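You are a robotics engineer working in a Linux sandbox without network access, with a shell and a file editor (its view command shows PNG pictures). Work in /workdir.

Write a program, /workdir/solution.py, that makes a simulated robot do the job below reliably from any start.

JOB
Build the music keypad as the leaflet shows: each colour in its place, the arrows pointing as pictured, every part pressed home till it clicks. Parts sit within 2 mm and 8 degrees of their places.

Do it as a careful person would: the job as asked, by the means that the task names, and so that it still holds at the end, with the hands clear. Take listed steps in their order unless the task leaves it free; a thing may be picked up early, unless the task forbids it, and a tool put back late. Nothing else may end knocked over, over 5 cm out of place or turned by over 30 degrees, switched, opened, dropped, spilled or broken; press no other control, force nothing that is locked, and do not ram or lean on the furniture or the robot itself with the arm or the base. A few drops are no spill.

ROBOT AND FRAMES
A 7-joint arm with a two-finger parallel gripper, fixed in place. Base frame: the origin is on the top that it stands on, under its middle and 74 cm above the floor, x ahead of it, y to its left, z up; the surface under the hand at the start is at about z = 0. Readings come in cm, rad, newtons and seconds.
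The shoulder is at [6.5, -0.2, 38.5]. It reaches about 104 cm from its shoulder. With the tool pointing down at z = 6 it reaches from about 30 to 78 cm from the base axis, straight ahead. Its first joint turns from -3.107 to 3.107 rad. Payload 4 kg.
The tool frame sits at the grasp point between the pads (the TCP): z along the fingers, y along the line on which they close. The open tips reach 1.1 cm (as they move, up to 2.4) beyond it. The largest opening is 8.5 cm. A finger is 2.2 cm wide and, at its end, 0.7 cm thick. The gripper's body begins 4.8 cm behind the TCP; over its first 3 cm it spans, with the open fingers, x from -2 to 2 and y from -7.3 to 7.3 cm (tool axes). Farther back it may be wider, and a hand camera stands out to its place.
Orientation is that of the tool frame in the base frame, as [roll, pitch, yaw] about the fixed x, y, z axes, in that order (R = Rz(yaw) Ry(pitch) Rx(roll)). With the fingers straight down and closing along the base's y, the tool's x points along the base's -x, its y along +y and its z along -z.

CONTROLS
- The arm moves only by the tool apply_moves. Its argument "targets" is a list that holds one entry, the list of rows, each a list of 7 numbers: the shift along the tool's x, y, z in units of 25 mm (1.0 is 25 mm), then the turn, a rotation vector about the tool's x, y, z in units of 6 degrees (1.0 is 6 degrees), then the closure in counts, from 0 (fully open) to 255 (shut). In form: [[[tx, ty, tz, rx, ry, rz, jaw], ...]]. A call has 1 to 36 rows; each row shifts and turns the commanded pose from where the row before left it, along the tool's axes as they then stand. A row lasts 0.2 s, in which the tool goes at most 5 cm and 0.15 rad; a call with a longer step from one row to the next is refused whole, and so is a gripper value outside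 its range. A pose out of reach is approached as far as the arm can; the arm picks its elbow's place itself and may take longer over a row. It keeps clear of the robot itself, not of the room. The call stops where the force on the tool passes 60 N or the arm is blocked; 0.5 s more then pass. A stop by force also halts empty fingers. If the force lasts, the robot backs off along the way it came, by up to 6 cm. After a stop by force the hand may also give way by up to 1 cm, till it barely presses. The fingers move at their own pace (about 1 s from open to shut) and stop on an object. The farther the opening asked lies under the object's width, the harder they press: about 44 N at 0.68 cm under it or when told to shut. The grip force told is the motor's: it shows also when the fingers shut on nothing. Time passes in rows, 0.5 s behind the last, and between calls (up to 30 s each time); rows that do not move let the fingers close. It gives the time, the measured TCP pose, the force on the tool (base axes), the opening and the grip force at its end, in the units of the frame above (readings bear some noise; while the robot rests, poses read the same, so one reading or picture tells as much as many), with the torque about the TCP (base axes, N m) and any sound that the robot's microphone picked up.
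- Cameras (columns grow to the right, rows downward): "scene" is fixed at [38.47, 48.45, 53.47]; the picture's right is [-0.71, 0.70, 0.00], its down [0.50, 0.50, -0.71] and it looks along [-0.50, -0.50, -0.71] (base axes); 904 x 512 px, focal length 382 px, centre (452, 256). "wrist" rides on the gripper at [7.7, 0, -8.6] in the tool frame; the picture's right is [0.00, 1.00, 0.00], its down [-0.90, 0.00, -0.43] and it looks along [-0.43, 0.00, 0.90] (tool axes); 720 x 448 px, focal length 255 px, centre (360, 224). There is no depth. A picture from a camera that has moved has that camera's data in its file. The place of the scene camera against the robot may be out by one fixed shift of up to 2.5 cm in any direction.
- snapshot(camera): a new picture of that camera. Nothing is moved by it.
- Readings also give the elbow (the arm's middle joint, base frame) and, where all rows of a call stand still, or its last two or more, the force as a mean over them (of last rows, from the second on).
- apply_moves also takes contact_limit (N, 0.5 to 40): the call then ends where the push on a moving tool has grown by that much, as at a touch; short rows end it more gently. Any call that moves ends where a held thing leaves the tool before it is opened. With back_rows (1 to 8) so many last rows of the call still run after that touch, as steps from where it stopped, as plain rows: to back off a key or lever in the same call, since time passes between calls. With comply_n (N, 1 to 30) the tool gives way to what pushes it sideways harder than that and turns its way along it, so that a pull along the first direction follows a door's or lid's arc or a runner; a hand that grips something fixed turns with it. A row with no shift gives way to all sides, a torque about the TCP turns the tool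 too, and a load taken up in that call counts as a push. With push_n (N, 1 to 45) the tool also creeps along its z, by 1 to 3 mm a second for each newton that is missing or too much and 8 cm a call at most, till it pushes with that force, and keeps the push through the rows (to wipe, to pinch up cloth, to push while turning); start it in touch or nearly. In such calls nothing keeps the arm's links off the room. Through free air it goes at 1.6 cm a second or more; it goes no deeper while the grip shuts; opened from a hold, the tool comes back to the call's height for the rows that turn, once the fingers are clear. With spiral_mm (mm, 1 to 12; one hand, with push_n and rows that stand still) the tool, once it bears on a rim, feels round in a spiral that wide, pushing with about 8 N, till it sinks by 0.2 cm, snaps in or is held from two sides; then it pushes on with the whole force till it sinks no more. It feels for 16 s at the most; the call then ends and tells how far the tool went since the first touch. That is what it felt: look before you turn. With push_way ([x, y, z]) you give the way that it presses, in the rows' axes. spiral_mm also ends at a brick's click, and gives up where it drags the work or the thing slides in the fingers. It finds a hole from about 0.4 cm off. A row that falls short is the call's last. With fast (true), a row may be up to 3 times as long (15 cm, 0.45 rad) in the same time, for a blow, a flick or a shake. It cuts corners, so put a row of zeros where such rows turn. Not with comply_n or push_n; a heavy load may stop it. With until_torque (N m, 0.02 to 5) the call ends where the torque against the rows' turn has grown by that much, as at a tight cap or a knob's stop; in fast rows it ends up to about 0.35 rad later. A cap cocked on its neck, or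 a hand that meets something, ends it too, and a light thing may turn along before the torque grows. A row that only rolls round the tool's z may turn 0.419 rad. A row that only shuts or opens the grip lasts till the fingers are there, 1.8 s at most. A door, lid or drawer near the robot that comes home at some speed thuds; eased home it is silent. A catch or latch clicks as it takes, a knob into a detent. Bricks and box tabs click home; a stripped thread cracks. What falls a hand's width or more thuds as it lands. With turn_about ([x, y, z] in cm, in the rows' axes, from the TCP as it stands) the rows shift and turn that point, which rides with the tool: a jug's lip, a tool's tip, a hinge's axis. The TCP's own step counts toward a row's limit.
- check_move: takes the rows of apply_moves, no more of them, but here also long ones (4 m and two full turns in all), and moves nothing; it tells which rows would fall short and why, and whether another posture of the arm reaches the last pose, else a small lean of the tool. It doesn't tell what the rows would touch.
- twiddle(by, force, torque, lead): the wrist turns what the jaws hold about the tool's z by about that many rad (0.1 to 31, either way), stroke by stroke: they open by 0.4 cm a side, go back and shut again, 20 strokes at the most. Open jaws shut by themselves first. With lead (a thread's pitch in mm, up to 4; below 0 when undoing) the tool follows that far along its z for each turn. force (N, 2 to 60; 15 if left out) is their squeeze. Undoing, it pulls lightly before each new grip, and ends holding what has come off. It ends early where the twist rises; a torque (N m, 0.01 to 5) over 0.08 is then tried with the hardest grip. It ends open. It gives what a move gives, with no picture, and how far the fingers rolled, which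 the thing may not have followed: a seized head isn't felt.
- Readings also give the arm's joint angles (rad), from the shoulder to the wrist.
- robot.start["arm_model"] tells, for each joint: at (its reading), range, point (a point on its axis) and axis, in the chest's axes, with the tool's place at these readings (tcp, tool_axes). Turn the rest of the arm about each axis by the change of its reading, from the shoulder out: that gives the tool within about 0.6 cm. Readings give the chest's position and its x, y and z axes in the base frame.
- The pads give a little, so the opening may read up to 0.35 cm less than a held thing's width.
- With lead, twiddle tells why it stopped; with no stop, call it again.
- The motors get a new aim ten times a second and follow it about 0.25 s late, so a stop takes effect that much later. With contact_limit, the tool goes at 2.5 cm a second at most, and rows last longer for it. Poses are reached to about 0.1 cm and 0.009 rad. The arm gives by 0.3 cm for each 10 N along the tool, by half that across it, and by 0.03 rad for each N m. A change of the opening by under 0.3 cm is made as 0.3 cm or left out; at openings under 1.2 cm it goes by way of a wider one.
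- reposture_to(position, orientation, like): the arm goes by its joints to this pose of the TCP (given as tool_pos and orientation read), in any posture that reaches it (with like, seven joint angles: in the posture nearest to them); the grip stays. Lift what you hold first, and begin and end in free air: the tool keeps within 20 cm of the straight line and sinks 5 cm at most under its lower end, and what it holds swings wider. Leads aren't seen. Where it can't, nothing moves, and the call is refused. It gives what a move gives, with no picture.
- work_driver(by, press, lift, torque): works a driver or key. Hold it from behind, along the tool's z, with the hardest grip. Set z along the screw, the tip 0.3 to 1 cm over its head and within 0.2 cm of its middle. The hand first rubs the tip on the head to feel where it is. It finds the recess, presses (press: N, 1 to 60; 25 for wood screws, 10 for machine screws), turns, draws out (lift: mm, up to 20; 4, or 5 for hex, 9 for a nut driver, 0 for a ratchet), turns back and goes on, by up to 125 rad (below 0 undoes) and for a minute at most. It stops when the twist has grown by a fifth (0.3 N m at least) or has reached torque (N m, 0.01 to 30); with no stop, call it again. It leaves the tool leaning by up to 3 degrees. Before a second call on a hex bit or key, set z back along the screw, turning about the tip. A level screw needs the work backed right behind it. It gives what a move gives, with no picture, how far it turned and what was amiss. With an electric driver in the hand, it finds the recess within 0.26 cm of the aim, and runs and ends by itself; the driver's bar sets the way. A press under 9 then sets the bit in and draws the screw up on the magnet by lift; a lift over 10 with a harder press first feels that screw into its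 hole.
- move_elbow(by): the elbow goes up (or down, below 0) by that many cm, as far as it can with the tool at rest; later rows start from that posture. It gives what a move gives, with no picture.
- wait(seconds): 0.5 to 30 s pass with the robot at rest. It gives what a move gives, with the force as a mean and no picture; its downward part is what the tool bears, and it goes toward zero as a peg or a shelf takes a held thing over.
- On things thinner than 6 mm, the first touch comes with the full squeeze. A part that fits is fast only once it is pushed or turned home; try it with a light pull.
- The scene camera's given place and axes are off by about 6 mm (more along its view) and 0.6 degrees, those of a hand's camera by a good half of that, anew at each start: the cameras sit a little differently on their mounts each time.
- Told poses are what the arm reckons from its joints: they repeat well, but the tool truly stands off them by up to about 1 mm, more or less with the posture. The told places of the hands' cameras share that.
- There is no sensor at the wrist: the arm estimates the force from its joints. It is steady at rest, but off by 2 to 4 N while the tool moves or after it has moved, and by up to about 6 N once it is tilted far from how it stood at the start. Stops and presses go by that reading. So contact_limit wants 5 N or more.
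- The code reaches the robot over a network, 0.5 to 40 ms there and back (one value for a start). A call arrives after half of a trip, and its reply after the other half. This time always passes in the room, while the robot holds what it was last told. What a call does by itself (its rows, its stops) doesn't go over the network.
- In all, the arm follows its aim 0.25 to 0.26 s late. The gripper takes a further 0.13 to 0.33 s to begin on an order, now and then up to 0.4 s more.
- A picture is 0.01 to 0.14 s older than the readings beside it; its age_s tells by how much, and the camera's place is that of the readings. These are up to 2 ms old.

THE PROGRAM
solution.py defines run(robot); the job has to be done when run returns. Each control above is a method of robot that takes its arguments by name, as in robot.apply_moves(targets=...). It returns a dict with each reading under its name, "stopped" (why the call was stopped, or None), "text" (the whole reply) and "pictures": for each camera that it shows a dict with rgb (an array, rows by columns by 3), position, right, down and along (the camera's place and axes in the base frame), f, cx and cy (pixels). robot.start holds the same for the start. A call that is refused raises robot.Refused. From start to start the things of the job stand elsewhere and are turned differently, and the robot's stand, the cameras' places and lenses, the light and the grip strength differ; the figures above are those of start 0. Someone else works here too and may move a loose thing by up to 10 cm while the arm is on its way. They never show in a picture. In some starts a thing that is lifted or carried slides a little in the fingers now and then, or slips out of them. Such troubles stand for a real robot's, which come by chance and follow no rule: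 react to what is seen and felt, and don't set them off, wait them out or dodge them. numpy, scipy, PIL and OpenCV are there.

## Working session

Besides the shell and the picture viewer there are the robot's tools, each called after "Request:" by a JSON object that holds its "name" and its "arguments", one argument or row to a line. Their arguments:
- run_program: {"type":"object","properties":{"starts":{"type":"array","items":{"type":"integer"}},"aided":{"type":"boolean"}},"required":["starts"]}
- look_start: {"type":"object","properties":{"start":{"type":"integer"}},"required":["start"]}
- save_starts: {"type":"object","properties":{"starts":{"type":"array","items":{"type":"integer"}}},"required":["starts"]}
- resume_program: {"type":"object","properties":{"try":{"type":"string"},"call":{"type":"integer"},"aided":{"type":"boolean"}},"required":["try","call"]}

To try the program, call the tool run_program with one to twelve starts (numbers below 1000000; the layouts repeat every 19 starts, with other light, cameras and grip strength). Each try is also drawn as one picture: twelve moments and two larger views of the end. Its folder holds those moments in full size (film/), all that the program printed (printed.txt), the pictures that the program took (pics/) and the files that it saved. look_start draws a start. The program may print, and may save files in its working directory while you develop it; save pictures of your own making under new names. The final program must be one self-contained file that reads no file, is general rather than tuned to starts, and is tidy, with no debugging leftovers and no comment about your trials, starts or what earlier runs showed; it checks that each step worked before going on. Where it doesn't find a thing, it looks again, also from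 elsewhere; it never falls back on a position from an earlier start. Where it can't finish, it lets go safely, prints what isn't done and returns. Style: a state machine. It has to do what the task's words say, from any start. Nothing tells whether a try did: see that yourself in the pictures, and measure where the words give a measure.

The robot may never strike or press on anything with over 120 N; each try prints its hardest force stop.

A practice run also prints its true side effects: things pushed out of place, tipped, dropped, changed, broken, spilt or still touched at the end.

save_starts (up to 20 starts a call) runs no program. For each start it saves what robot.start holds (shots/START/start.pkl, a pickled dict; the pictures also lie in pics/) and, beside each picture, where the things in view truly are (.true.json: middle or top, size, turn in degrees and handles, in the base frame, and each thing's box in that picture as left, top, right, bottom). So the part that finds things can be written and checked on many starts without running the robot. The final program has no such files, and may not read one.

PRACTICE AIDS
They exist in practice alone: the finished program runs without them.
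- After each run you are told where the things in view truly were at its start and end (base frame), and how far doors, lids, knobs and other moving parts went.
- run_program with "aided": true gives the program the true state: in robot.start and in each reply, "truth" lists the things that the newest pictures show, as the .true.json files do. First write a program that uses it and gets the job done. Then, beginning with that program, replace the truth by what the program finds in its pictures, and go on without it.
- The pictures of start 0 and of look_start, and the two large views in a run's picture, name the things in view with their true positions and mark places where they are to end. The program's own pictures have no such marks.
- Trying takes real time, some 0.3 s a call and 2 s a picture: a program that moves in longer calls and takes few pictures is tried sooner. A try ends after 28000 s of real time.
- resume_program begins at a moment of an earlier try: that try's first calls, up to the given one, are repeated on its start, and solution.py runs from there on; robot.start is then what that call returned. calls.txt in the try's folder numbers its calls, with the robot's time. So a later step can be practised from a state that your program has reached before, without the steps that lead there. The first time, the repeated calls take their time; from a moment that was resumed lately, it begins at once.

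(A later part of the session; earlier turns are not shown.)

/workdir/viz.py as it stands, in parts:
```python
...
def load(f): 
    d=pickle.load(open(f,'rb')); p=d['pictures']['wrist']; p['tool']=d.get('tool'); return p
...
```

Request:
{"name": "save_starts", "arguments": {
  "starts": [38,39,40,41,42,43,44,45,46,47,48,49,50,51,52,53,54,55,56]
}}

```text
shots/38: start.pkl, pics/000_scene.true.json, pics/000_wrist.true.json
shots/39: start.pkl, pics/000_scene.true.json, pics/000_wrist.true.json
shots/40: start.pkl, pics/000_scene.true.json, pics/000_wrist.true.json
shots/41: start.pkl, pics/000_scene.true.json, pics/000_wrist.true.json
shots/42: start.pkl, pics/000_scene.true.json, pics/000_wrist.true.json
shots/43: start.pkl, pics/000_scene.true.json, pics/000_wrist.true.json
shots/44: start.pkl, pics/000_scene.true.json, pics/000_wrist.true.json
shots/45: start.pkl, pics/000_scene.true.json, pics/000_wrist.true.json
shots/46: start.pkl, pics/000_scene.true.json, pics/000_wrist.true.json
shots/47: start.pkl, pics/000_scene.true.json, pics/000_wrist.true.json
shots/48: start.pkl, pics/000_scene.true.json, pics/000_wrist.true.json
shots/49: start.pkl, pics/000_scene.true.json, pics/000_wrist.true.json
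shots/50: start.pkl, pics/000_scene.true.json, pics/000_wrist.true.json
shots/51: start.pkl, pics/000_scene.true.json, pics/000_wrist.true.json
shots/52: start.pkl, pics/000_scene.true.json, pics/000_wrist.true.json
shots/53: start.pkl, pics/000_scene.true.json, pics/000_wrist.true.json
shots/54: start.pkl, pics/000_scene.true.json, pics/000_wrist.true.json
shots/55: start.pkl, pics/000_scene.true.json, pics/000_wrist.true.json
shots/56: start.pkl, pics/000_scene.true.json, pics/000_wrist.true.json
```

```bash
cd /workdir; cat > col.py <<'E'
import json,pickle,numpy as np,cv2
names=['blue key switch','red key switch','yellow key switch','green key switch','teal key cap','white key cap','pink key cap','orange key cap','volume knob']
D={n:[] for n in names};T={n:[] for n in names};W=[]
for i in range(57):
    s=pickle.load(open(f'shots/{i}/start.pkl','rb'))
    if i in(0,19,38,5,24,43): print(i,s['tool_pos'],s['pictures']['scene']['position'],[ (t['centre'],t['yaw']) for t in json.load(open(f'shots/{i}/pics/000_wrist.true.json'))['things']][:3])
    im=s['pictures']['wrist']['rgb']
    for t in json.load(open(f'shots/{i}/pics/000_wrist.true.json'))['things']:
        if t['name'] in D and 'box' in t:
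            l,tp,r,b=t['box']
            if min(r-l,b-tp)<10 or l<10 or tp<10 or r>710 or b>255: continue
            cx,cy=(l+r)//2,(tp+b)//2
            T[t['name']].append(cv2.resize(cv2.getRectSubPix(im[:,:,::-1].copy(),(30,30),(cx,cy)),(60,60),interpolation=cv2.INTER_CUBIC))
            w=(r-l)//4;h=(b-tp)//4
            px=im[cy-h:cy+h+1,cx-w:cx+w+1].reshape(-1,3).astype(float)
            px=px[px.max(1)>=np.median(px.max(1))]
            bg=np.median(im[max(0,cy-30):cy+30,max(0,cx-30):cx+30].reshape(-1,3),0)
            D[t['name']].append(np.r_[np.median(px,0),bg]);W.append(bg)
W=np.array(W);L=np.log(W);print('wood',np.median(W,0),'r-g',np.percentile(L[:,0]-L[:,1],[0,5,50,95,100]).round(2),'b-g',np.percentile(L[:,2]-L[:,1],[0,5,50,95,100]).round(2))
for n in names:
    d=np.array(D[n]);c=d[:,:3]/d[:,3:]*np.median(W,0)
    hsv=cv2.cvtColor((c/255)[None].astype('float32'),cv2.COLOR_RGB2HSV)[0];h=hsv[:,0]
    if np.std(h)>60: h=(h+180)%360-180
    print(n,len(d),np.median(c,0).round(),'H',np.percentile(h,[0,10,50,90,100]).round(),'S',np.percentile(hsv[:,1],[0,10,50,90,100]).round(2),'V',np.percentile(hsv[:,2],[0,10,50,90,100]).round(2))
cv2.imwrite('v/a.png',np.vstack([np.hstack((T[n]+[T[n][0]*0]*32)[:32]) for n in names]))
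E
python3 col.py
```

```text
0 [20.27, 41.73, 33.8] [38.47 48.45 53.47] [([36.1, 1.8, 1.4], -93.0), ([8.8, 29.7, 0.9], -116.0), ([43.0, 20.4, 0.5], 178.0)]
5 [10.13, 44.46, 24.42] [38.47 49.46 53.03] [([26.5, 22.4, 1.4], -7.0), ([25.2, 14.3, 0.9], 113.0), ([45.6, 2.1, 0.5], -27.0)]
19 [54.19, 4.48, 30.72] [ 4.7  47.88 69.43] [([36.1, 1.8, 1.4], -93.0), ([8.8, 29.7, 0.9], -116.0), ([43.0, 20.4, 0.5], 178.0)]
24 [45.35, 25.25, 34.92] [ 21.11 -47.35  54.34] [([26.5, 22.4, 1.4], -7.0), ([25.2, 14.3, 0.9], 113.0), ([45.6, 2.1, 0.5], -27.0)]
38 [50.87, 19.16, 28.18] [21.13 48.25 69.26] [([36.1, 1.8, 1.4], -93.0), ([8.8, 29.7, 0.9], -116.0), ([43.0, 20.4, 0.5], 178.0)]
43 [53.93, -6.6, 34.38] [ 39.39 -47.66  53.74] [([26.5, 22.4, 1.4], -7.0), ([25.2, 14.3, 0.9], 113.0), ([45.6, 2.0, 0.5], -27.0)]
wood [143. 113.  77.] r-g [0.14 0.18 0.24 0.3  0.37] b-g [-0.51 -0.45 -0.38 -0.27 -0.19]
blue key switch 25 [ 39.  59. 103.] H [219. 220. 222. 226. 236.] S [0.18 0.32 0.62 0.67 0.68] V [0.37 0.38 0.4  0.43 0.47]
red key switch 34 [127.  36.  28.] H [ 3.  4.  5.  8. 10.] S [0.46 0.55 0.78 0.8  0.82] V [0.43 0.47 0.5  0.53 0.54]
yellow key switch 29 [154. 118.  24.] H [35. 38. 42. 44. 44.] S [0.5  0.52 0.84 0.87 0.89] V [0.52 0.57 0.6  0.62 0.65]
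green key switch 35 [46. 88. 44.] H [ 73.  86. 115. 120. 123.] S [0.29 0.34 0.51 0.53 0.56] V [0.29 0.33 0.35 0.38 0.43]
teal key cap 36 [47. 95. 89.] H [142. 161. 173. 175. 176.] S [0.27 0.36 0.51 0.57 0.58] V [0.33 0.36 0.37 0.39 0.42]
white key cap 41 [173. 162. 147.] H [25. 30. 35. 38. 40.] S [0.09 0.12 0.14 0.2  0.29] V [0.61 0.63 0.68 0.7  0.73]
pink key cap 29 [162.  99. 108.] H [-13. -12. -10.  -7.   2.] S [0.35 0.36 0.39 0.4  0.41] V [0.57 0.59 0.64 0.68 0.69]
orange key cap 32 [153.  80.  39.] H [19. 21. 22. 23. 24.] S [0.65 0.69 0.75 0.81 0.82] V [0.53 0.55 0.6  0.64 0.65]
volume knob 36 [135. 124. 111.] H [ 20.  31.  35.  42. 219.] S [0.04 0.08 0.19 0.25 0.33] V [0.38 0.4  0.53 0.95 1.06]
```

View /workdir/v/a.png

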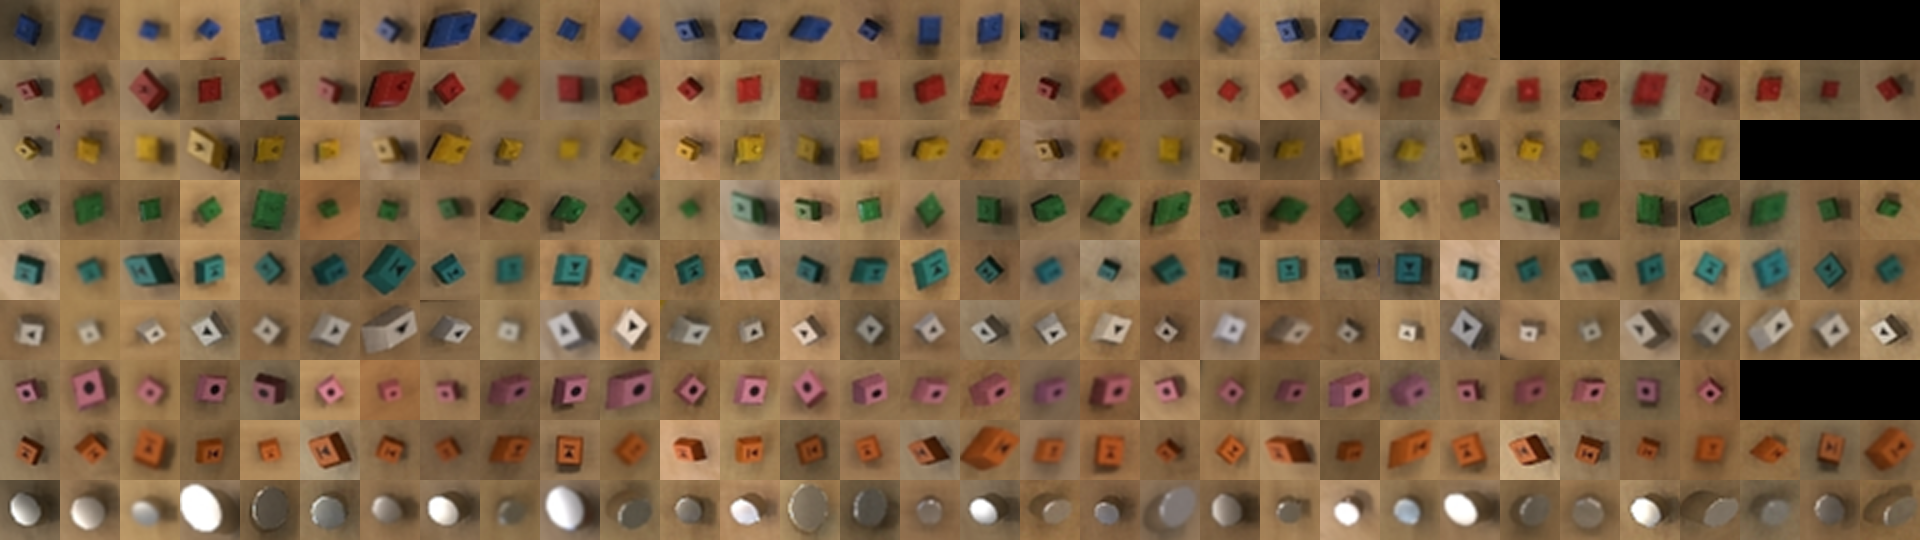

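```bash
cd /workdir && ls -la && cat lib0.py && cat geo.py && cat viz.py
```

```text
total 92
drwxr-xr-x  7 agent agent 4096 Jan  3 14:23 .
drwxr-xr-x 22 root  root  4096 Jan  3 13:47 ..
-rw-r--r--  1 agent agent  312 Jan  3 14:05 cal7.npy
-rw-r--r--  1 agent agent  328 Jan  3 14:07 cal7b.npy
-rw-r--r--  1 agent agent 1921 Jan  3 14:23 col.py
-rw-r--r--  1 agent agent 1257 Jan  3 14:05 g1.py
-rw-r--r--  1 agent agent 3757 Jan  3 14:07 g2.py
-rw-r--r--  1 agent agent 1986 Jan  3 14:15 g3.py
-rw-r--r--  1 agent agent 1494 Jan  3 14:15 g4.py
-rw-r--r--  1 agent agent 2720 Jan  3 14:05 geo.py
-rw-r--r--  1 agent agent 5070 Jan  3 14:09 lib0.py
-rw-r--r--  1 agent agent  727 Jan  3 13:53 lst.py
-rw-r--r--  1 agent agent  460 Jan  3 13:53 mont.py
drwxr-xr-x  2 agent agent 4096 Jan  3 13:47 pics
drwxr-xr-x  9 agent agent 4096 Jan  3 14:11 runs
drwxr-xr-x 59 agent agent 4096 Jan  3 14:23 shots
-rw-r--r--  1 agent agent 6988 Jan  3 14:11 solution.py
drwxr-xr-x  3 agent agent 4096 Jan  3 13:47 start0
-rw-r--r--  1 agent agent 1918 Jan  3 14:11 t1.py
drwxr-xr-x  2 agent agent 4096 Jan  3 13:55 v
-rw-r--r--  1 agent agent  554 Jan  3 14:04 viz.py
import numpy as np, cv2, pickle, time
from scipy.spatial.transform import Rotation as Rot
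def Rof(r): return Rot.from_euler('xyz', r['orientation']).as_matrix()
def down(yaw):
    # tool x along heading yaw
    c,s=np.cos(yaw),np.sin(yaw)
    return np.array([[c,s,0],[s,-c,0],[0,0,-1.]])
class Arm:
    def __init__(s,robot):
        s.r=robot; s.last=robot.start; s.jaw=0; s.n=0
        s.p=np.array(s.last['tool_pos'],float); s.R=Rof(s.last)
        s.truth={}
        s.upd(s.last)
    def upd(s,r):
        if 'tool_pos' in r: s.last=r
        for t in (r.get('truth') or []):
            if isinstance(t,dict): s.truth[t['name']]=t
    def sync(s):
        s.p=np.array(s.last['tool_pos'],float); s.R=Rof(s.last)
    def rows(s,p,R,step=4.0,rs=0.14,jaw=None,p0=None,R0=None):
        p0=s.p if p0 is None else p0; R0=s.R if R0 is None else R0
        jaw=s.jaw if jaw is None else jaw
        p=np.array(p,float)
        rv=Rot.from_matrix(R0.T@R).as_rotvec()
        n=int(max(1,np.ceil(np.linalg.norm(p-p0)/step),np.ceil(np.linalg.norm(rv)/rs)))
        out=[];Rc=R0
        for i in range(n):
            out.append(list(Rc.T@(p-p0)/n/2.5)+list(rv/n/np.radians(6))+[jaw])
            Rc=Rc@Rot.from_rotvec(rv/n).as_matrix()
        return [[float(x) for x in r] for r in out]
    def go(s,p,R=None,jaw=None,step=4.0,hold=0,**kw):
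        s.sync()
        R=s.R if R is None else R
        if jaw is not None: s.jaw=jaw
        rows=s.rows(p,R,step)+[[0,0,0,0,0,0,s.jaw]]*hold
        for i in range(0,len(rows),36):
            r=s.r.apply_moves(targets=[rows[i:i+36]],**kw); s.upd(r)
        s.sync()
        return r
    def snap(s,name,cam='wrist'):
        r=s.r.snapshot(camera=cam); s.upd(r)
        pic=r['pictures'][cam]
        d={k:v for k,v in r.items()}
        d['tool']=(s.p.copy(),s.R.copy())
        pickle.dump(d,open(name+'.pkl','wb'))
        cv2.imwrite(name+'.png',pic['rgb'][:,:,::-1])
        return pic
CAMP=np.array([7.7,0,-8.6]); CAMR=np.array([[0,1,0],[-0.9029,0,-0.4298],[-0.4298,0,0.9029]]).T
def tool_for_cam(pos,along,right):
    along=np.array(along,float);along/=np.linalg.norm(along)
    right=np.array(right,float);right-=along*(right@along);right/=np.linalg.norm(right)
    Rc=np.array([right,np.cross(along,right),along]).T
    R=Rc@CAMR.T
    R=Rot.from_matrix(R).as_matrix()
    return np.array(pos)-R@CAMP,R

class Kin:
    def __init__(s,start):
        m=start['arm_model']
        C=np.array(start['chest axes']).T; c=np.array(start['chest position'])
        s.at=np.array(m['at']); s.rng=np.array(m['range'])
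        s.pt=np.array(m['point'])@C.T+c; s.ax=np.array(m['axis'])@C.T
        s.ax/=np.linalg.norm(s.ax,axis=1)[:,None]
        s.tcp=C@np.array(m['tcp'])+c; s.R0=C@np.array(m['tool_axes']).T
    def fk(s,q):
        R=np.eye(3);t=np.zeros(3);P=[];A=[]
        for i in range(7):
            P.append(R@s.pt[i]+t);A.append(R@s.ax[i])
            Ri=Rot.from_rotvec(s.ax[i]*(q[i]-s.at[i])).as_matrix()
            t=R@(s.pt[i]-Ri@s.pt[i])+t;R=R@Ri
        return R@s.tcp+t,R@s.R0,np.array(P),np.array(A)
    def ik(s,p,R,q0=None):
        th=np.arctan2(p[1],p[0]-6)
        hd=np.arctan2(R[1,0],R[0,0])
        ref=np.array([th,0.6,0,1.6,0,1.0,(hd-th+np.pi)%(2*np.pi)-np.pi])
        q=ref.copy() if q0 is None else np.array(q0)
        for it in range(60):
            pp,RR,P,A=s.fk(q)
            e=np.r_[(p-pp)/30,Rot.from_matrix(R@RR.T).as_rotvec()]
            J=np.vstack([np.cross(A,pp-P).T/30,A.T])
            Jp=J.T@np.linalg.inv(J@J.T+1e-4*np.eye(6))
            z=np.zeros(7);z[2]=-q[2]*0.5;z[4]=-q[4]*0.2
            dq=Jp@e+(np.eye(7)-Jp@J)@z*(it<50)
            q=np.clip(q+dq*min(1,0.4/max(1e-9,abs(dq).max())),s.rng[:,0],s.rng[:,1])
        return q,np.linalg.norm(e)
def repost(a,p,R):
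    q,e=Kin(a.r.start).ik(np.array(p,float),R)
    print('ik',q.round(2),e)
    r=a.r.reposture_to(position=[float(x) for x in p],orientation=[float(x) for x in Rot.from_matrix(R).as_euler('xyz')],like=[float(x) for x in q])
    a.upd(r);a.sync();return r
def short(r):
    keep=[l for l in r['text'].split('\n') if not l.startswith(('chest','joint','elbow','truth'))]
    return ' | '.join(keep)
def cnt(w): return float(np.interp(-w,[-8.51,-6.51,-4.53,-3.24,-2.53,-1.84,-1.13,-0.44,0],[0,60,120,160,180,200,220,240,255]))
class Arm2(Arm):
    def go(s,p,R=None,jaw=None,step=4.0,hold=0,**kw):
        R=s.R if R is None else R
        if jaw is not None: s.jaw=jaw
        rows=s.rows(p,R,step)+[[0,0,0,0,0,0,s.jaw]]*hold
        for i in range(0,len(rows),36):
            r=s.r.apply_moves(targets=[rows[i:i+36]],**kw); s.upd(r)
        s.p=np.array(p,float);s.R=R
        if np.linalg.norm(s.p-r['tool_pos'])>0.25 or r['stopped']: s.p=np.array(r['tool_pos'])
        return r
    def grip(s,jaw):
        s.jaw=jaw; r=s.r.apply_moves(targets=[[[0,0,0,0,0,0,jaw]]+[[0,0,0,0,0,0,jaw]]*2]);s.upd(r);return r
    def push(s,n,rows=5,**kw):
        r=s.r.apply_moves(targets=[[[0,0,0,0,0,0,s.jaw]]*rows],push_n=n,**kw);s.upd(r);s.p=np.array(r['tool_pos']);return r
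    def at(s,dz): return s.p+[0,0,dz]
import numpy as np,cv2,pickle,glob
from scipy.spatial.transform import Rotation as Rot
from scipy.optimize import least_squares
from scipy.ndimage import map_coordinates,gaussian_filter1d
from viz import load
class V:
    def __init__(s,p):
        s.im=p['rgb'].astype(np.float32);s.c=np.array(p['position']);s.R=Rot.from_matrix(np.array([p['right'],p['down'],p['along']]).T).as_matrix();s.f=p['f'];s.p=p
    def proj(s,X,m):
        R=s.R@Rot.from_rotvec(m[3:6]).as_matrix();c=s.c+s.R@m[:3]
        d=(X-c)@R; xy=d[...,:2]/d[...,2:]
        r2=(xy**2).sum(-1,keepdims=True)
        return xy*s.f*(1+m[6])*(1+m[7]*r2)+[359.5,223.5]
    def cen(s,m): return s.c+s.R@m[:3]
def seg(A,B,n,e=0.1):
    A=np.array(A,float);B=np.array(B,float);t=np.linspace(e,1-e,n)[:,None]
    return A+(B-A)*t,np.tile((B-A)/np.linalg.norm(B-A),(n,1))
def rect(cx,cy,a,b,z,n,e=0.1):
    c=[(cx-a,cy-b,z),(cx+a,cy-b,z),(cx+a,cy+b,z),(cx-a,cy+b,z)]
    return [seg(c[i],c[(i+1)%4],n,e) for i in range(4)]
def circ(cx,cy,r,z,n):
    t=np.arange(n)*2*np.pi/n
    return [(np.c_[cx+r*np.cos(t),cy+r*np.sin(t),z+0*t],np.c_[-np.sin(t),np.cos(t),0*t])]
def cat(L): return np.vstack([l[0] for l in L]),np.vstack([l[1] for l in L])
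def meas(v,P,T,m,reach):
    u=v.proj(P,m);t=v.proj(P+T*0.01,m)-u;t/=np.linalg.norm(t,axis=1)[:,None];n=np.c_[-t[:,1],t[:,0]]
    s=np.arange(-reach-2,reach+2.01,0.25);w=np.array([-1,0,1.])*0.7
    q=u[:,None,None]+n[:,None,None]*s[None,:,None,None]+t[:,None,None]*w[None,None,:,None]
    pr=np.stack([map_coordinates(v.im[...,k],[q[...,1],q[...,0]],order=1,mode='nearest') for k in range(3)],-1).mean(2)
    g=np.linalg.norm(gaussian_filter1d(pr,2.0,axis=1,order=1),axis=2)*4
    g2=g.copy();g2[:,:8]=0;g2[:,-8:]=0
    i=g2.argmax(1);a=np.arange(len(i))
    y0,y1,y2=g[a,i-1],g[a,i],g[a,i+1]
    d=s[i]+0.25*0.5*(y0-y2)/np.minimum(y0-2*y1+y2,-1e-6)
    ok=(y1>=y0)&(y1>=y2)&(y1>4)
    return u+n*np.where(ok,d,0)[:,None],n,ok*np.minimum(y1/20,1)
def place(P,x):
    R=Rot.from_rotvec([0,0,x[3]]).as_matrix();return P@R.T+x[:3]
def overlay(v,P,m,f=6,pad=12):
    u=v.proj(P,m);lo=np.maximum(np.floor(u.min(0)-pad).astype(int),0);hi=np.ceil(u.max(0)+pad).astype(int)
    im=v.im[lo[1]:hi[1],lo[0]:hi[0],::-1]
    im=(255*(np.clip(cv2.resize(im,None,fx=f,fy=f,interpolation=cv2.INTER_CUBIC),0,255)/255)**0.7).astype('uint8').copy()
    for p in (u-lo+0.5)*f-0.5: cv2.circle(im,(int(round(p[0])),int(round(p[1]))),1,(0,255,0),-1)
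    return im
def tile(ims,n):
    h=max(i.shape[0] for i in ims);w=max(i.shape[1] for i in ims)
    ims=[cv2.copyMakeBorder(i,0,h-i.shape[0],0,w-i.shape[1],0) for i in ims]
    while len(ims)%n: ims.append(ims[0]*0)
    return np.vstack([np.hstack(ims[k:k+n]) for k in range(0,len(ims),n)])
import cv2,numpy as np,pickle
def load(f): 
    d=pickle.load(open(f,'rb')); p=d['pictures']['wrist']; p['tool']=d.get('tool'); return p
def proj(p,X):
    d=np.asarray(X,float)-p['position']; z=d@p['along']
    return np.stack([p['cx']+p['f']*(d@p['right'])/z,p['cy']+p['f']*(d@p['down'])/z],-1)
def crop(p,X,h=40,f=6,gam=0.7):
    u,v=proj(p,X)
    im=cv2.getRectSubPix(p['rgb'][:,:,::-1].copy(),(2*h,2*h),(float(round(u))-.5,float(round(v))-.5))
    return (255*(cv2.resize(im,None,fx=f,fy=f,interpolation=cv2.INTER_CUBIC)/255.)**gam).astype('uint8')
```

```bash
cd /workdir && cat lst.py && python3 lst.py | head -150; cat shots/0/pics/000_scene.true.json | head -80
```

```text
import json,pickle,numpy as np
for i in range(19):
    s=pickle.load(open(f'shots/{i}/start.pkl','rb'))
    th={}
    for c in('scene','wrist'):
        for t in json.load(open(f'shots/{i}/pics/000_{c}.true.json'))['things']: th[t['name']]=t
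    print('==',i,s['tool_pos'],s['orientation'],s['joint angles'],'chest',s['chest position'],'scene',s['pictures']['scene']['position'],s['pictures']['scene']['f'],s['pictures']['wrist']['f'],s['pictures']['scene']['rgb'].shape,s['pictures']['wrist']['rgb'].shape)
    for n,t in sorted(th.items()):
        print('   ',n,t['centre'],t['size'],t['yaw'],t['tilt'],'r=%.0f'%np.hypot(*t['centre'][:2]), [k for k in t if k not in('name','centre','size','yaw','tilt','box','foot_top_z')])
== 0 [20.27, 41.73, 33.8] [-3.141, 0.0, 3.142] [1.185, 0.379, -0.073, 1.614, 0.03, 1.15, 1.876] chest [-0.02, 0.0, 38.48] scene [38.47 48.45 53.47] 382.1 255.2 (512, 904, 3) (448, 720, 3)
    blue key switch [8.8, 29.7, 0.9] [1.6, 1.6, 1.8] -116.0 0 r=31 []
    green key switch [33.7, 22.0, 0.9] [1.6, 1.6, 1.8] 27.0 0 r=40 []
    keypad case [36.1, 1.8, 1.4] [12.4, 4.8, 2.8] -93.0 0 r=36 []
    keypad leaflet [17.1, 49.2, 13.3] [42.0, 19.3, 26.5] -1.0 0 r=52 []
    orange key cap [21.1, 25.1, 0.5] [1.8, 1.8, 1.0] 149.0 0 r=33 []
    pink key cap [26.4, 27.6, 0.5] [1.8, 1.8, 1.0] -165.0 0 r=38 []
    red key switch [25.1, 14.5, 0.9] [1.6, 1.6, 1.8] -75.0 0 r=29 []
    switch holder [4.3, 18.1, 0.4] [8.4, 8.4, 0.8] 5.0 0 r=19 []
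    teal key cap [43.0, 20.4, 0.5] [1.8, 1.8, 1.0] 178.0 0 r=48 []
    volume knob [12.5, 23.1, 0.8] [2.2, 2.2, 1.6] -35.0 0 r=26 []
    white key cap [41.3, 12.2, 0.5] [1.8, 1.8, 1.0] -37.0 0 r=43 []
    yellow key switch [26.6, 10.6, 0.9] [1.6, 1.6, 1.8] 38.0 0 r=29 []
== 1 [56.73, 17.49, 24.98] [3.141, 0.0, 3.142] [-0.014, 0.768, -0.635, 1.393, 0.473, 1.134, 2.456] chest [-0.01, 0.01, 38.46] scene [  6.8  -48.34  53.78] 402.3 255.2 (512, 904, 3) (448, 720, 3)
    blue key switch [58.1, 33.4, 0.9] [1.6, 1.6, 1.8] 76.0 0 r=67 []
    green key switch [50.8, 32.6, 0.9] [1.6, 1.6, 1.8] -72.0 0 r=60 []
    keypad case [71.8, 16.2, 1.4] [12.4, 4.8, 2.8] 154.0 0 r=74 []
    keypad leaflet [37.3, 38.7, 13.3] [42.0, 19.3, 26.5] 37.0 0 r=54 []
    orange key cap [67.9, 31.0, 0.5] [1.8, 1.8, 1.0] -132.0 0 r=75 []
    pink key cap [46.1, 17.0, 0.5] [1.8, 1.8, 1.0] -74.0 0 r=49 []
    red key switch [54.9, 23.4, 0.9] [1.6, 1.6, 1.8] -151.0 0 r=60 []
    switch holder [40.7, 10.1, 0.4] [8.4, 8.4, 0.8] 40.0 0 r=42 []
    teal key cap [61.5, 1.7, 0.5] [1.8, 1.8, 1.0] -19.0 0 r=62 []
    volume knob [58.0, 11.9, 0.8] [2.2, 2.2, 1.6] -11.0 0 r=59 []
    white key cap [62.1, 21.5, 0.5] [1.8, 1.8, 1.0] -98.0 0 r=66 []
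    yellow key switch [59.6, 17.5, 0.9] [1.6, 1.6, 1.8] -15.0 0 r=62 []
== 2 [45.23, 19.93, 30.95] [3.14, 0.002, 3.138] [0.075, 0.469, -0.576, 1.662, 0.281, 1.093, 2.409] chest [-0.01, 0.0, 38.48] scene [ 24.38 -49.05  69.93] 277.7 255.2 (512, 904, 3) (448, 720, 3)
    blue key switch [55.1, 16.2, 0.9] [1.6, 1.6, 1.8] 66.0 0 r=57 []
    green key switch [24.8, -1.2, 0.9] [1.6, 1.6, 1.8] -138.0 0 r=25 []
    keypad case [45.3, 9.5, 1.4] [12.4, 4.8, 2.8] -101.0 0 r=46 []
    keypad leaflet [29.4, 44.0, 13.3] [42.0, 19.3, 26.5] 6.0 0 r=53 []
    orange key cap [29.6, 20.0, 0.5] [1.8, 1.8, 1.0] 161.0 0 r=36 []
    pink key cap [49.4, 19.7, 0.5] [1.8, 1.8, 1.0] -37.0 0 r=53 []
    red key switch [13.4, 27.0, 0.9] [1.6, 1.6, 1.8] -18.0 0 r=30 []
    switch holder [19.1, 14.5, 0.4] [8.4, 8.4, 0.8] -2.0 0 r=24 []
    teal key cap [50.8, 24.3, 0.5] [1.8, 1.8, 1.0] 26.0 0 r=56 []
    volume knob [56.7, -3.4, 0.8] [2.2, 2.2, 1.6] -173.0 0 r=57 []
    white key cap [59.2, 23.5, 0.5] [1.8, 1.8, 1.0] -156.0 0 r=64 []
    yellow key switch [34.7, 11.6, 0.9] [1.6, 1.6, 1.8] 84.0 0 r=37 []
== 3 [41.83, 34.67, 24.65] [3.142, 0.0, 3.14] [0.7, 0.607, -0.108, 1.56, 0.073, 0.979, 2.313] chest [-0.0, -0.0, 38.48] scene [ 6.18 49.87 68.8 ] 404.7 255.2 (512, 904, 3) (448, 720, 3)
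    blue key switch [3.0, 24.2, 0.9] [1.6, 1.6, 1.8] -142.0 0 r=24 []
    green key switch [22.3, 9.0, 0.9] [1.6, 1.6, 1.8] 79.0 0 r=24 []
    keypad case [26.6, 29.5, 1.4] [12.4, 4.8, 2.8] -117.0 0 r=40 []
    keypad leaflet [33.1, 47.7, 13.3] [42.0, 19.3, 26.5] -6.0 0 r=58 []
    orange key cap [33.2, -3.8, 0.5] [1.8, 1.8, 1.0] 172.0 0 r=33 []
    pink key cap [58.7, 10.0, 0.5] [1.8, 1.8, 1.0] -36.0 0 r=60 []
    red key switch [30.9, 19.1, 0.9] [1.6, 1.6, 1.8] 39.0 0 r=36 []
    switch holder [12.2, 17.5, 0.4] [8.4, 8.4, 0.8] -6.0 0 r=21 []
    teal key cap [37.1, 5.2, 0.5] [1.8, 1.8, 1.0] 96.0 0 r=37 []
    volume knob [31.1, 14.0, 0.8] [2.2, 2.2, 1.6] 57.0 0 r=34 []
    white key cap [23.6, 16.9, 0.5] [1.8, 1.8, 1.0] 118.0 0 r=29 []
    yellow key switch [29.5, 9.3, 0.9] [1.6, 1.6, 1.8] 58.0 0 r=31 []
== 4 [54.24, -2.77, 30.51] [3.141, 0.0, -3.14] [0.672, 0.883, 1.449, 1.56, -0.88, 1.484, -2.327] chest [0.01, -0.01, 38.48] scene [  4.55 -62.39  54.07] 317.5 255.2 (512, 904, 3) (448, 720, 3)
    green key switch [55.2, 6.0, 0.9] [1.6, 1.6, 1.8] 12.0 0 r=56 []
    keypad case [37.4, 15.9, 1.4] [12.4, 4.8, 2.8] 23.0 0 r=41 []
    orange key cap [58.7, 15.1, 0.5] [1.8, 1.8, 1.0] -83.0 0 r=61 []
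    pink key cap [49.5, 14.0, 0.5] [1.8, 1.8, 1.0] 86.0 0 r=51 []
    red key switch [49.6, 9.2, 0.9] [1.6, 1.6, 1.8] 99.0 0 r=50 []
    teal key cap [36.9, -5.9, 0.5] [1.8, 1.8, 1.0] -69.0 0 r=37 []
    volume knob [40.5, 2.9, 0.8] [2.2, 2.2, 1.6] -34.0 0 r=41 []
    white key cap [35.1, 5.1, 0.5] [1.8, 1.8, 1.0] 148.0 0 r=35 []
    yellow key switch [47.8, 21.8, 0.9] [1.6, 1.6, 1.8] 99.0 0 r=53 []
== 5 [10.13, 44.46, 24.42] [3.14, 0.0, -3.142] [1.403, 0.51, -0.103, 1.752, 0.065, 0.883, 1.607] chest [-0.01, 0.0, 38.48] scene [38.47 49.46 53.03] 392.1 255.2 (512, 904, 3) (448, 720, 3)
    blue key switch [25.2, 14.3, 0.9] [1.6, 1.6, 1.8] 113.0 0 r=29 []
    green key switch [16.0, 10.2, 0.9] [1.6, 1.6, 1.8] -49.0 0 r=19 []
    keypad case [26.5, 22.4, 1.4] [12.4, 4.8, 2.8] -7.0 0 r=35 []
    keypad leaflet [8.2, 47.2, 13.3] [42.0, 19.3, 26.5] 4.0 0 r=48 []
    orange key cap [39.4, 37.3, 0.5] [1.8, 1.8, 1.0] -68.0 0 r=54 []
    pink key cap [16.4, 21.7, 0.5] [1.8, 1.8, 1.0] -107.0 0 r=27 []
    red key switch [36.7, 22.9, 0.9] [1.6, 1.6, 1.8] 79.0 0 r=43 []
    switch holder [4.9, 18.8, 0.4] [8.4, 8.4, 0.8] 5.0 0 r=19 []
    teal key cap [45.6, 2.1, 0.5] [1.8, 1.8, 1.0] -27.0 0 r=46 []
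    volume knob [31.3, 32.8, 0.8] [2.2, 2.2, 1.6] 13.0 0 r=45 []
    white key cap [38.8, 27.6, 0.5] [1.8, 1.8, 1.0] -132.0 0 r=48 []
    yellow key switch [32.5, 11.2, 0.9] [1.6, 1.6, 1.8] -111.0 0 r=34 []
== 6 [6.17, -51.76, 32.44] [-3.14, 0.0, -3.141] [-1.388, 0.562, 0.307, 1.375, -0.171, 1.229, -1.435] chest [0.01, -0.01, 38.47] scene [ 21.6  -64.05  52.74] 276.5 255.2 (512, 904, 3) (448, 720, 3)
    blue key switch [19.2, -38.4, 0.9] [1.6, 1.6, 1.8] 54.0 0 r=43 []
    green key switch [6.8, -36.1, 0.9] [1.6, 1.6, 1.8] -142.0 0 r=37 []
    keypad case [34.0, -22.0, 1.4] [12.4, 4.8, 2.8] -75.0 0 r=40 []
    orange key cap [19.9, -47.1, 0.5] [1.8, 1.8, 1.0] -164.0 0 r=51 []
    pink key cap [8.6, -49.7, 0.5] [1.8, 1.8, 1.0] -144.0 0 r=50 []
    red key switch [23.0, -37.2, 0.9] [1.6, 1.6, 1.8] -85.0 0 r=44 []
    teal key cap [3.5, -26.7, 0.5] [1.8, 1.8, 1.0] 17.0 0 r=27 []
    volume knob [31.5, -43.0, 0.8] [2.2, 2.2, 1.6] 16.0 0 r=53 []
    white key cap [20.5, -23.1, 0.5] [1.8, 1.8, 1.0] -48.0 0 r=31 []
    yellow key switch [14.6, -29.6, 0.9] [1.6, 1.6, 1.8] 13.0 0 r=33 []
== 7 [53.55, 2.32, 25.52] [-3.142, 0.002, 3.141] [-0.546, 0.799, -1.047, 1.613, 0.738, 1.173, 2.47] chest [0.0, -0.02, 38.48] scene [ 23.65 -62.93  54.07] 398.2 255.2 (512, 904, 3) (448, 720, 3)
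    blue key switch [51.0, -3.1, 0.9] [1.6, 1.6, 1.8] 99.0 0 r=51 []
    green key switch [38.3, 12.6, 0.9] [1.6, 1.6, 1.8] 83.0 0 r=40 []
    keypad case [57.3, 6.4, 1.4] [12.4, 4.8, 2.8] 21.0 0 r=58 []
    keypad leaflet [50.2, 29.4, 13.3] [42.0, 19.3, 26.5] 0.0 0 r=58 []
    orange key cap [48.8, -16.1, 0.5] [1.8, 1.8, 1.0] -75.0 0 r=51 []
    pink key cap [75.6, -5.2, 0.5] [1.8, 1.8, 1.0] 46.0 0 r=76 []
    red key switch [68.4, -1.9, 0.9] [1.6, 1.6, 1.8] 67.0 0 r=68 []
    switch holder [39.9, 2.7, 0.4] [8.4, 8.4, 0.8] 0.0 0 r=40 []
    teal key cap [72.3, 12.6, 0.5] [1.8, 1.8, 1.0] -179.0 0 r=73 []
    volume knob [55.1, -4.1, 0.8] [2.2, 2.2, 1.6] -68.0 0 r=55 []
    white key cap [54.5, -9.8, 0.5] [1.8, 1.8, 1.0] -62.0 0 r=55 []
    yellow key switch [69.2, 8.6, 0.9] [1.6, 1.6, 1.8] -107.0 0 r=70 []
== 8 [2.17, -47.27, 34.37] [-3.142, 0.0, -3.142] [-1.611, 0.442, 0.066, 1.494, -0.03, 1.208, -1.461] chest [-0.0, 0.0, 38.48] scene [ 21.11 -64.82  68.7 ] 408.1 255.2 (512, 904, 3) (448, 720, 3)
    blue key switch [25.5, -9.8, 0.9] [1.6, 1.6, 1.8] 1.0 0 r=27 []
    green key switch [19.8, -9.1, 0.9] [1.6, 1.6, 1.8] 125.0 0 r=22 []
    keypad case [14.6, -31.6, 1.4] [12.4, 4.8, 2.8] -56.0 0 r=35 []
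    orange key cap [44.5, -33.0, 0.5] [1.8, 1.8, 1.0] -43.0 0 r=55 []
    pink key cap [20.7, -18.1, 0.5] [1.8, 1.8, 1.0] -69.0 0 r=27 []
    red key switch [28.2, -13.1, 0.9] [1.6, 1.6, 1.8] 6.0 0 r=31 []
    teal key cap [41.0, -26.0, 0.5] [1.8, 1.8, 1.0] -106.0 0 r=49 []
    volume knob [27.3, -4.1, 0.8] [2.2, 2.2, 1.6] 114.0 0 r=28 []
    white key cap [24.9, -28.7, 0.5] [1.8, 1.8, 1.0] 128.0 0 r=38 []
    yellow key switch [38.7, -14.2, 0.9] [1.6, 1.6, 1.8] -21.0 0 r=41 []
== 9 [39.38, 23.11, 29.2] [-3.141, 0.0, 3.141] [0.325, 0.386, -0.377, 1.805, 0.168, 0.981, 2.372] chest [0.01, 0.0, 38.49] scene [23.26 49.45 68.89] 407.2 255.2 (512, 904, 3) (448, 720, 3)
    blue key switch [51.9, 27.6, 0.9] [1.6, 1.6, 1.8] -100.0 0 r=59 []
    green key switch [48.4, 24.3, 0.9] [1.6, 1.6, 1.8] -106.0 0 r=54 []
    keypad case [47.9, 38.9, 1.4] [12.4, 4.8, 2.8] -68.0 0 r=62 []
    orange key cap [43.0, 27.2, 0.5] [1.8, 1.8, 1.0] -110.0 0 r=51 []
    pink key cap [61.4, 21.0, 0.5] [1.8, 1.8, 1.0] 178.0 0 r=65 []
    red key switch [53.1, 17.0, 0.9] [1.6, 1.6, 1.8] 117.0 0 r=56 []
    switch holder [35.0, 27.3, 0.4] [8.4, 8.4, 0.8] 5.0 0 r=44 []
    teal key cap [57.1, 18.2, 0.5] [1.8, 1.8, 1.0] -178.0 0 r=60 []
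    volume knob [68.2, 17.9, 0.8] [2.2, 2.2, 1.6] 43.0 0 r=71 []
    white key cap [58.7, 45.7, 0.5] [1.8, 1.8, 1.0] -105.0 0 r=74 []
    yellow key switch [59.8, 32.8, 0.9] [1.6, 1.6, 1.8] -78.0 0 r=68 []
== 10 [14.56, 39.77, 31.51] [3.14, 0.0, -3.14] [1.258, 0.332, -0.129, 1.77, 0.049, 1.04, 1.738] chest [0.0, 0.01, 38.5] scene [ 39.48 -62.13  54.63] 348.0 255.2 (512, 904, 3) (448, 720, 3)
    blue key switch [32.9, 21.3, 0.9] [1.6, 1.6, 1.8] 151.0 0 r=39 []
    green key switch [40.0, 16.6, 0.9] [1.6, 1.6, 1.8] -166.0 0 r=43 []
    keypad case [44.7, 32.0, 1.4] [12.4, 4.8, 2.8] -168.0 0 r=55 []
    keypad leaflet [42.2, 50.0, 13.3] [42.0, 19.3, 26.5] -8.0 0 r=65 []
    orange key cap [24.6, 32.6, 0.5] [1.8, 1.8, 1.0] 27.0 0 r=41 []
    pink key cap [54.4, 28.0, 0.5] [1.8, 1.8, 1.0] 39.0 0 r=61 []
    red key switch [37.1, 7.2, 0.9] [1.6, 1.6, 1.8] 87.0 0 r=38 []
    switch holder [22.1, 22.3, 0.4] [8.4, 8.4, 0.8] -4.0 0 r=31 []
    teal key cap [41.9, 1.2, 0.5] [1.8, 1.8, 1.0] 28.0 0 r=42 []
    volume knob [63.6, 17.5, 0.8] [2.2, 2.2, 1.6] -113.0 0 r=66 []
    white key cap [47.1, 7.8, 0.5] [1.8, 1.8, 1.0] -11.0 0 r=48 []
    yellow key switch [57.9, 18.7, 0.9] [1.6, 1.6, 1.8] 174.0 0 r=61 []
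== 11 [36.15, 38.04, 33.53] [3.142, 0.002, 3.14] [0.822, 0.48, -0.119, 1.466, 0.059, 1.197, 2.19] chest [0.0, 0.01, 38.49] scene [ 41.69 -48.1   69.91] 312.6 255.2 (512, 904, 3) (448, 720, 3)
    blue key switch [34.9, 13.9, 0.9] [1.6, 1.6, 1.8] 48.0 0 r=38 []
    green key switch [35.5, 19.8, 0.9] [1.6, 1.6, 1.8] 13.0 0 r=41 []
    keypad case [23.1, 32.9, 1.4] [12.4, 4.8, 2.8] 98.0 0 r=40 []
    keypad leaflet [30.9, 54.1, 13.3] [42.0, 19.3, 26.5] 6.0 0 r=62 []
    orange key cap [53.9, 26.8, 0.5] [1.8, 1.8, 1.0] -111.0 0 r=60 []
    pink key cap [47.2, 15.6, 0.5] [1.8, 1.8, 1.0] -177.0 0 r=50 []
    red key switch [30.4, 14.1, 0.9] [1.6, 1.6, 1.8] 61.0 0 r=34 []
    switch holder [11.3, 25.4, 0.4] [8.4, 8.4, 0.8] 0.0 0 r=28 []
    teal key cap [30.2, 29.0, 0.5] [1.8, 1.8, 1.0] -140.0 0 r=42 []
    volume knob [38.3, 25.9, 0.8] [2.2, 2.2, 1.6] -62.0 0 r=46 []
    white key cap [34.5, 33.9, 0.5] [1.8, 1.8, 1.0] 49.0 0 r=48 []
    yellow key switch [23.4, 12.1, 0.9] [1.6, 1.6, 1.8] -83.0 0 r=26 []
== 12 [50.48, -26.76, 29.47] [-3.142, 0.0, 3.141] [-0.253, 0.614, 0.492, 1.426, -0.3, 1.176, -2.356] chest [-0.01, 0.02, 38.47] scene [ 23.64 -48.15  53.8 ] 417.0 255.2 (512, 904, 3) (448, 720, 3)
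    blue key switch [29.5, 12.7, 0.9] [1.6, 1.6, 1.8] 179.0 0 r=32 []
{"time_s": 0.0, "things": [{"name": "keypad case", "centre": [36.1, 1.8, 1.4], "size": [12.4, 4.8, 2.8], "yaw": -93.0, "tilt": 0, "foot_top_z": [0.0, 2.8], "box": [228, 299, 290, 369]}, {"name": "blue key switch", "centre": [8.8, 29.7, 0.9], "size": [1.6, 1.6, 1.8], "yaw": -116.0, "tilt": 0, "foot_top_z": [0.0, 1.8], "box": [494, 333, 506, 345]}, {"name": "teal key cap", "centre": [43.0, 20.4, 0.5], "size": [1.8, 1.8, 1.0], "yaw": 178.0, "tilt": 0, "foot_top_z": [0.0, 1.1], "box": [261, 443, 281, 465]}, {"name": "red key switch", "centre": [25.1, 14.5, 0.9], "size": [1.6, 1.6, 1.8], "yaw": -75.0, "tilt": 0, "foot_top_z": [0.0, 1.8], "box": [354, 335, 367, 347]}, {"name": "white key cap", "centre": [41.3, 12.2, 0.5], "size": [1.8, 1.8, 1.0], "yaw": -37.0, "tilt": 0, "foot_top_z": [0.0, 1.1], "box": [248, 393, 265, 408]}, {"name": "yellow key switch", "centre": [26.6, 10.6, 0.9], "size": [1.6, 1.6, 1.8], "yaw": 38.0, "tilt": 0, "foot_top_z": [0.0, 1.8], "box": [332, 326, 345, 336]}, {"name": "pink key cap", "centre": [26.4, 27.6, 0.5], "size": [1.8, 1.8, 1.0], "yaw": -165.0, "tilt": 0, "foot_top_z": [0.0, 1.1], "box": [397, 396, 415, 415]}, {"name": "green key switch", "centre": [33.7, 22.0, 0.9], "size": [1.6, 1.6, 1.8], "yaw": 27.0, "tilt": 0, "foot_top_z": [0.0, 1.8], "box": [331, 404, 347, 418]}, {"name": "orange key cap", "centre": [21.1, 25.1, 0.5], "size": [1.8, 1.8, 1.0], "yaw": 149.0, "tilt": 0, "foot_top_z": [0.0, 1.1], "box": [416, 363, 430, 377]}, {"name": "volume knob", "centre": [12.5, 23.1, 0.8], "size": [2.2, 2.2, 1.6], "yaw": -35.0, "tilt": 0, "foot_top_z": [0.0, 1.6], "box": [448, 319, 461, 336]}, {"name": "keypad leaflet", "centre": [17.1, 49.2, 13.3], "size": [42.0, 19.3, 26.5], "yaw":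 -1.0, "tilt": 0, "foot_top_z": [0.0, 26.5], "box": [428, 274, 811, 512]}, {"name": "switch holder", "centre": [4.3, 18.1, 0.4], "size": [8.4, 8.4, 0.8], "yaw": 5.0, "tilt": 0, "foot_top_z": [0.0, 0.8], "box": [435, 273, 500, 314]}]}Exception ignored on flushing sys.stdout:
BrokenPipeError: [Errno 32] Broken pipe
```

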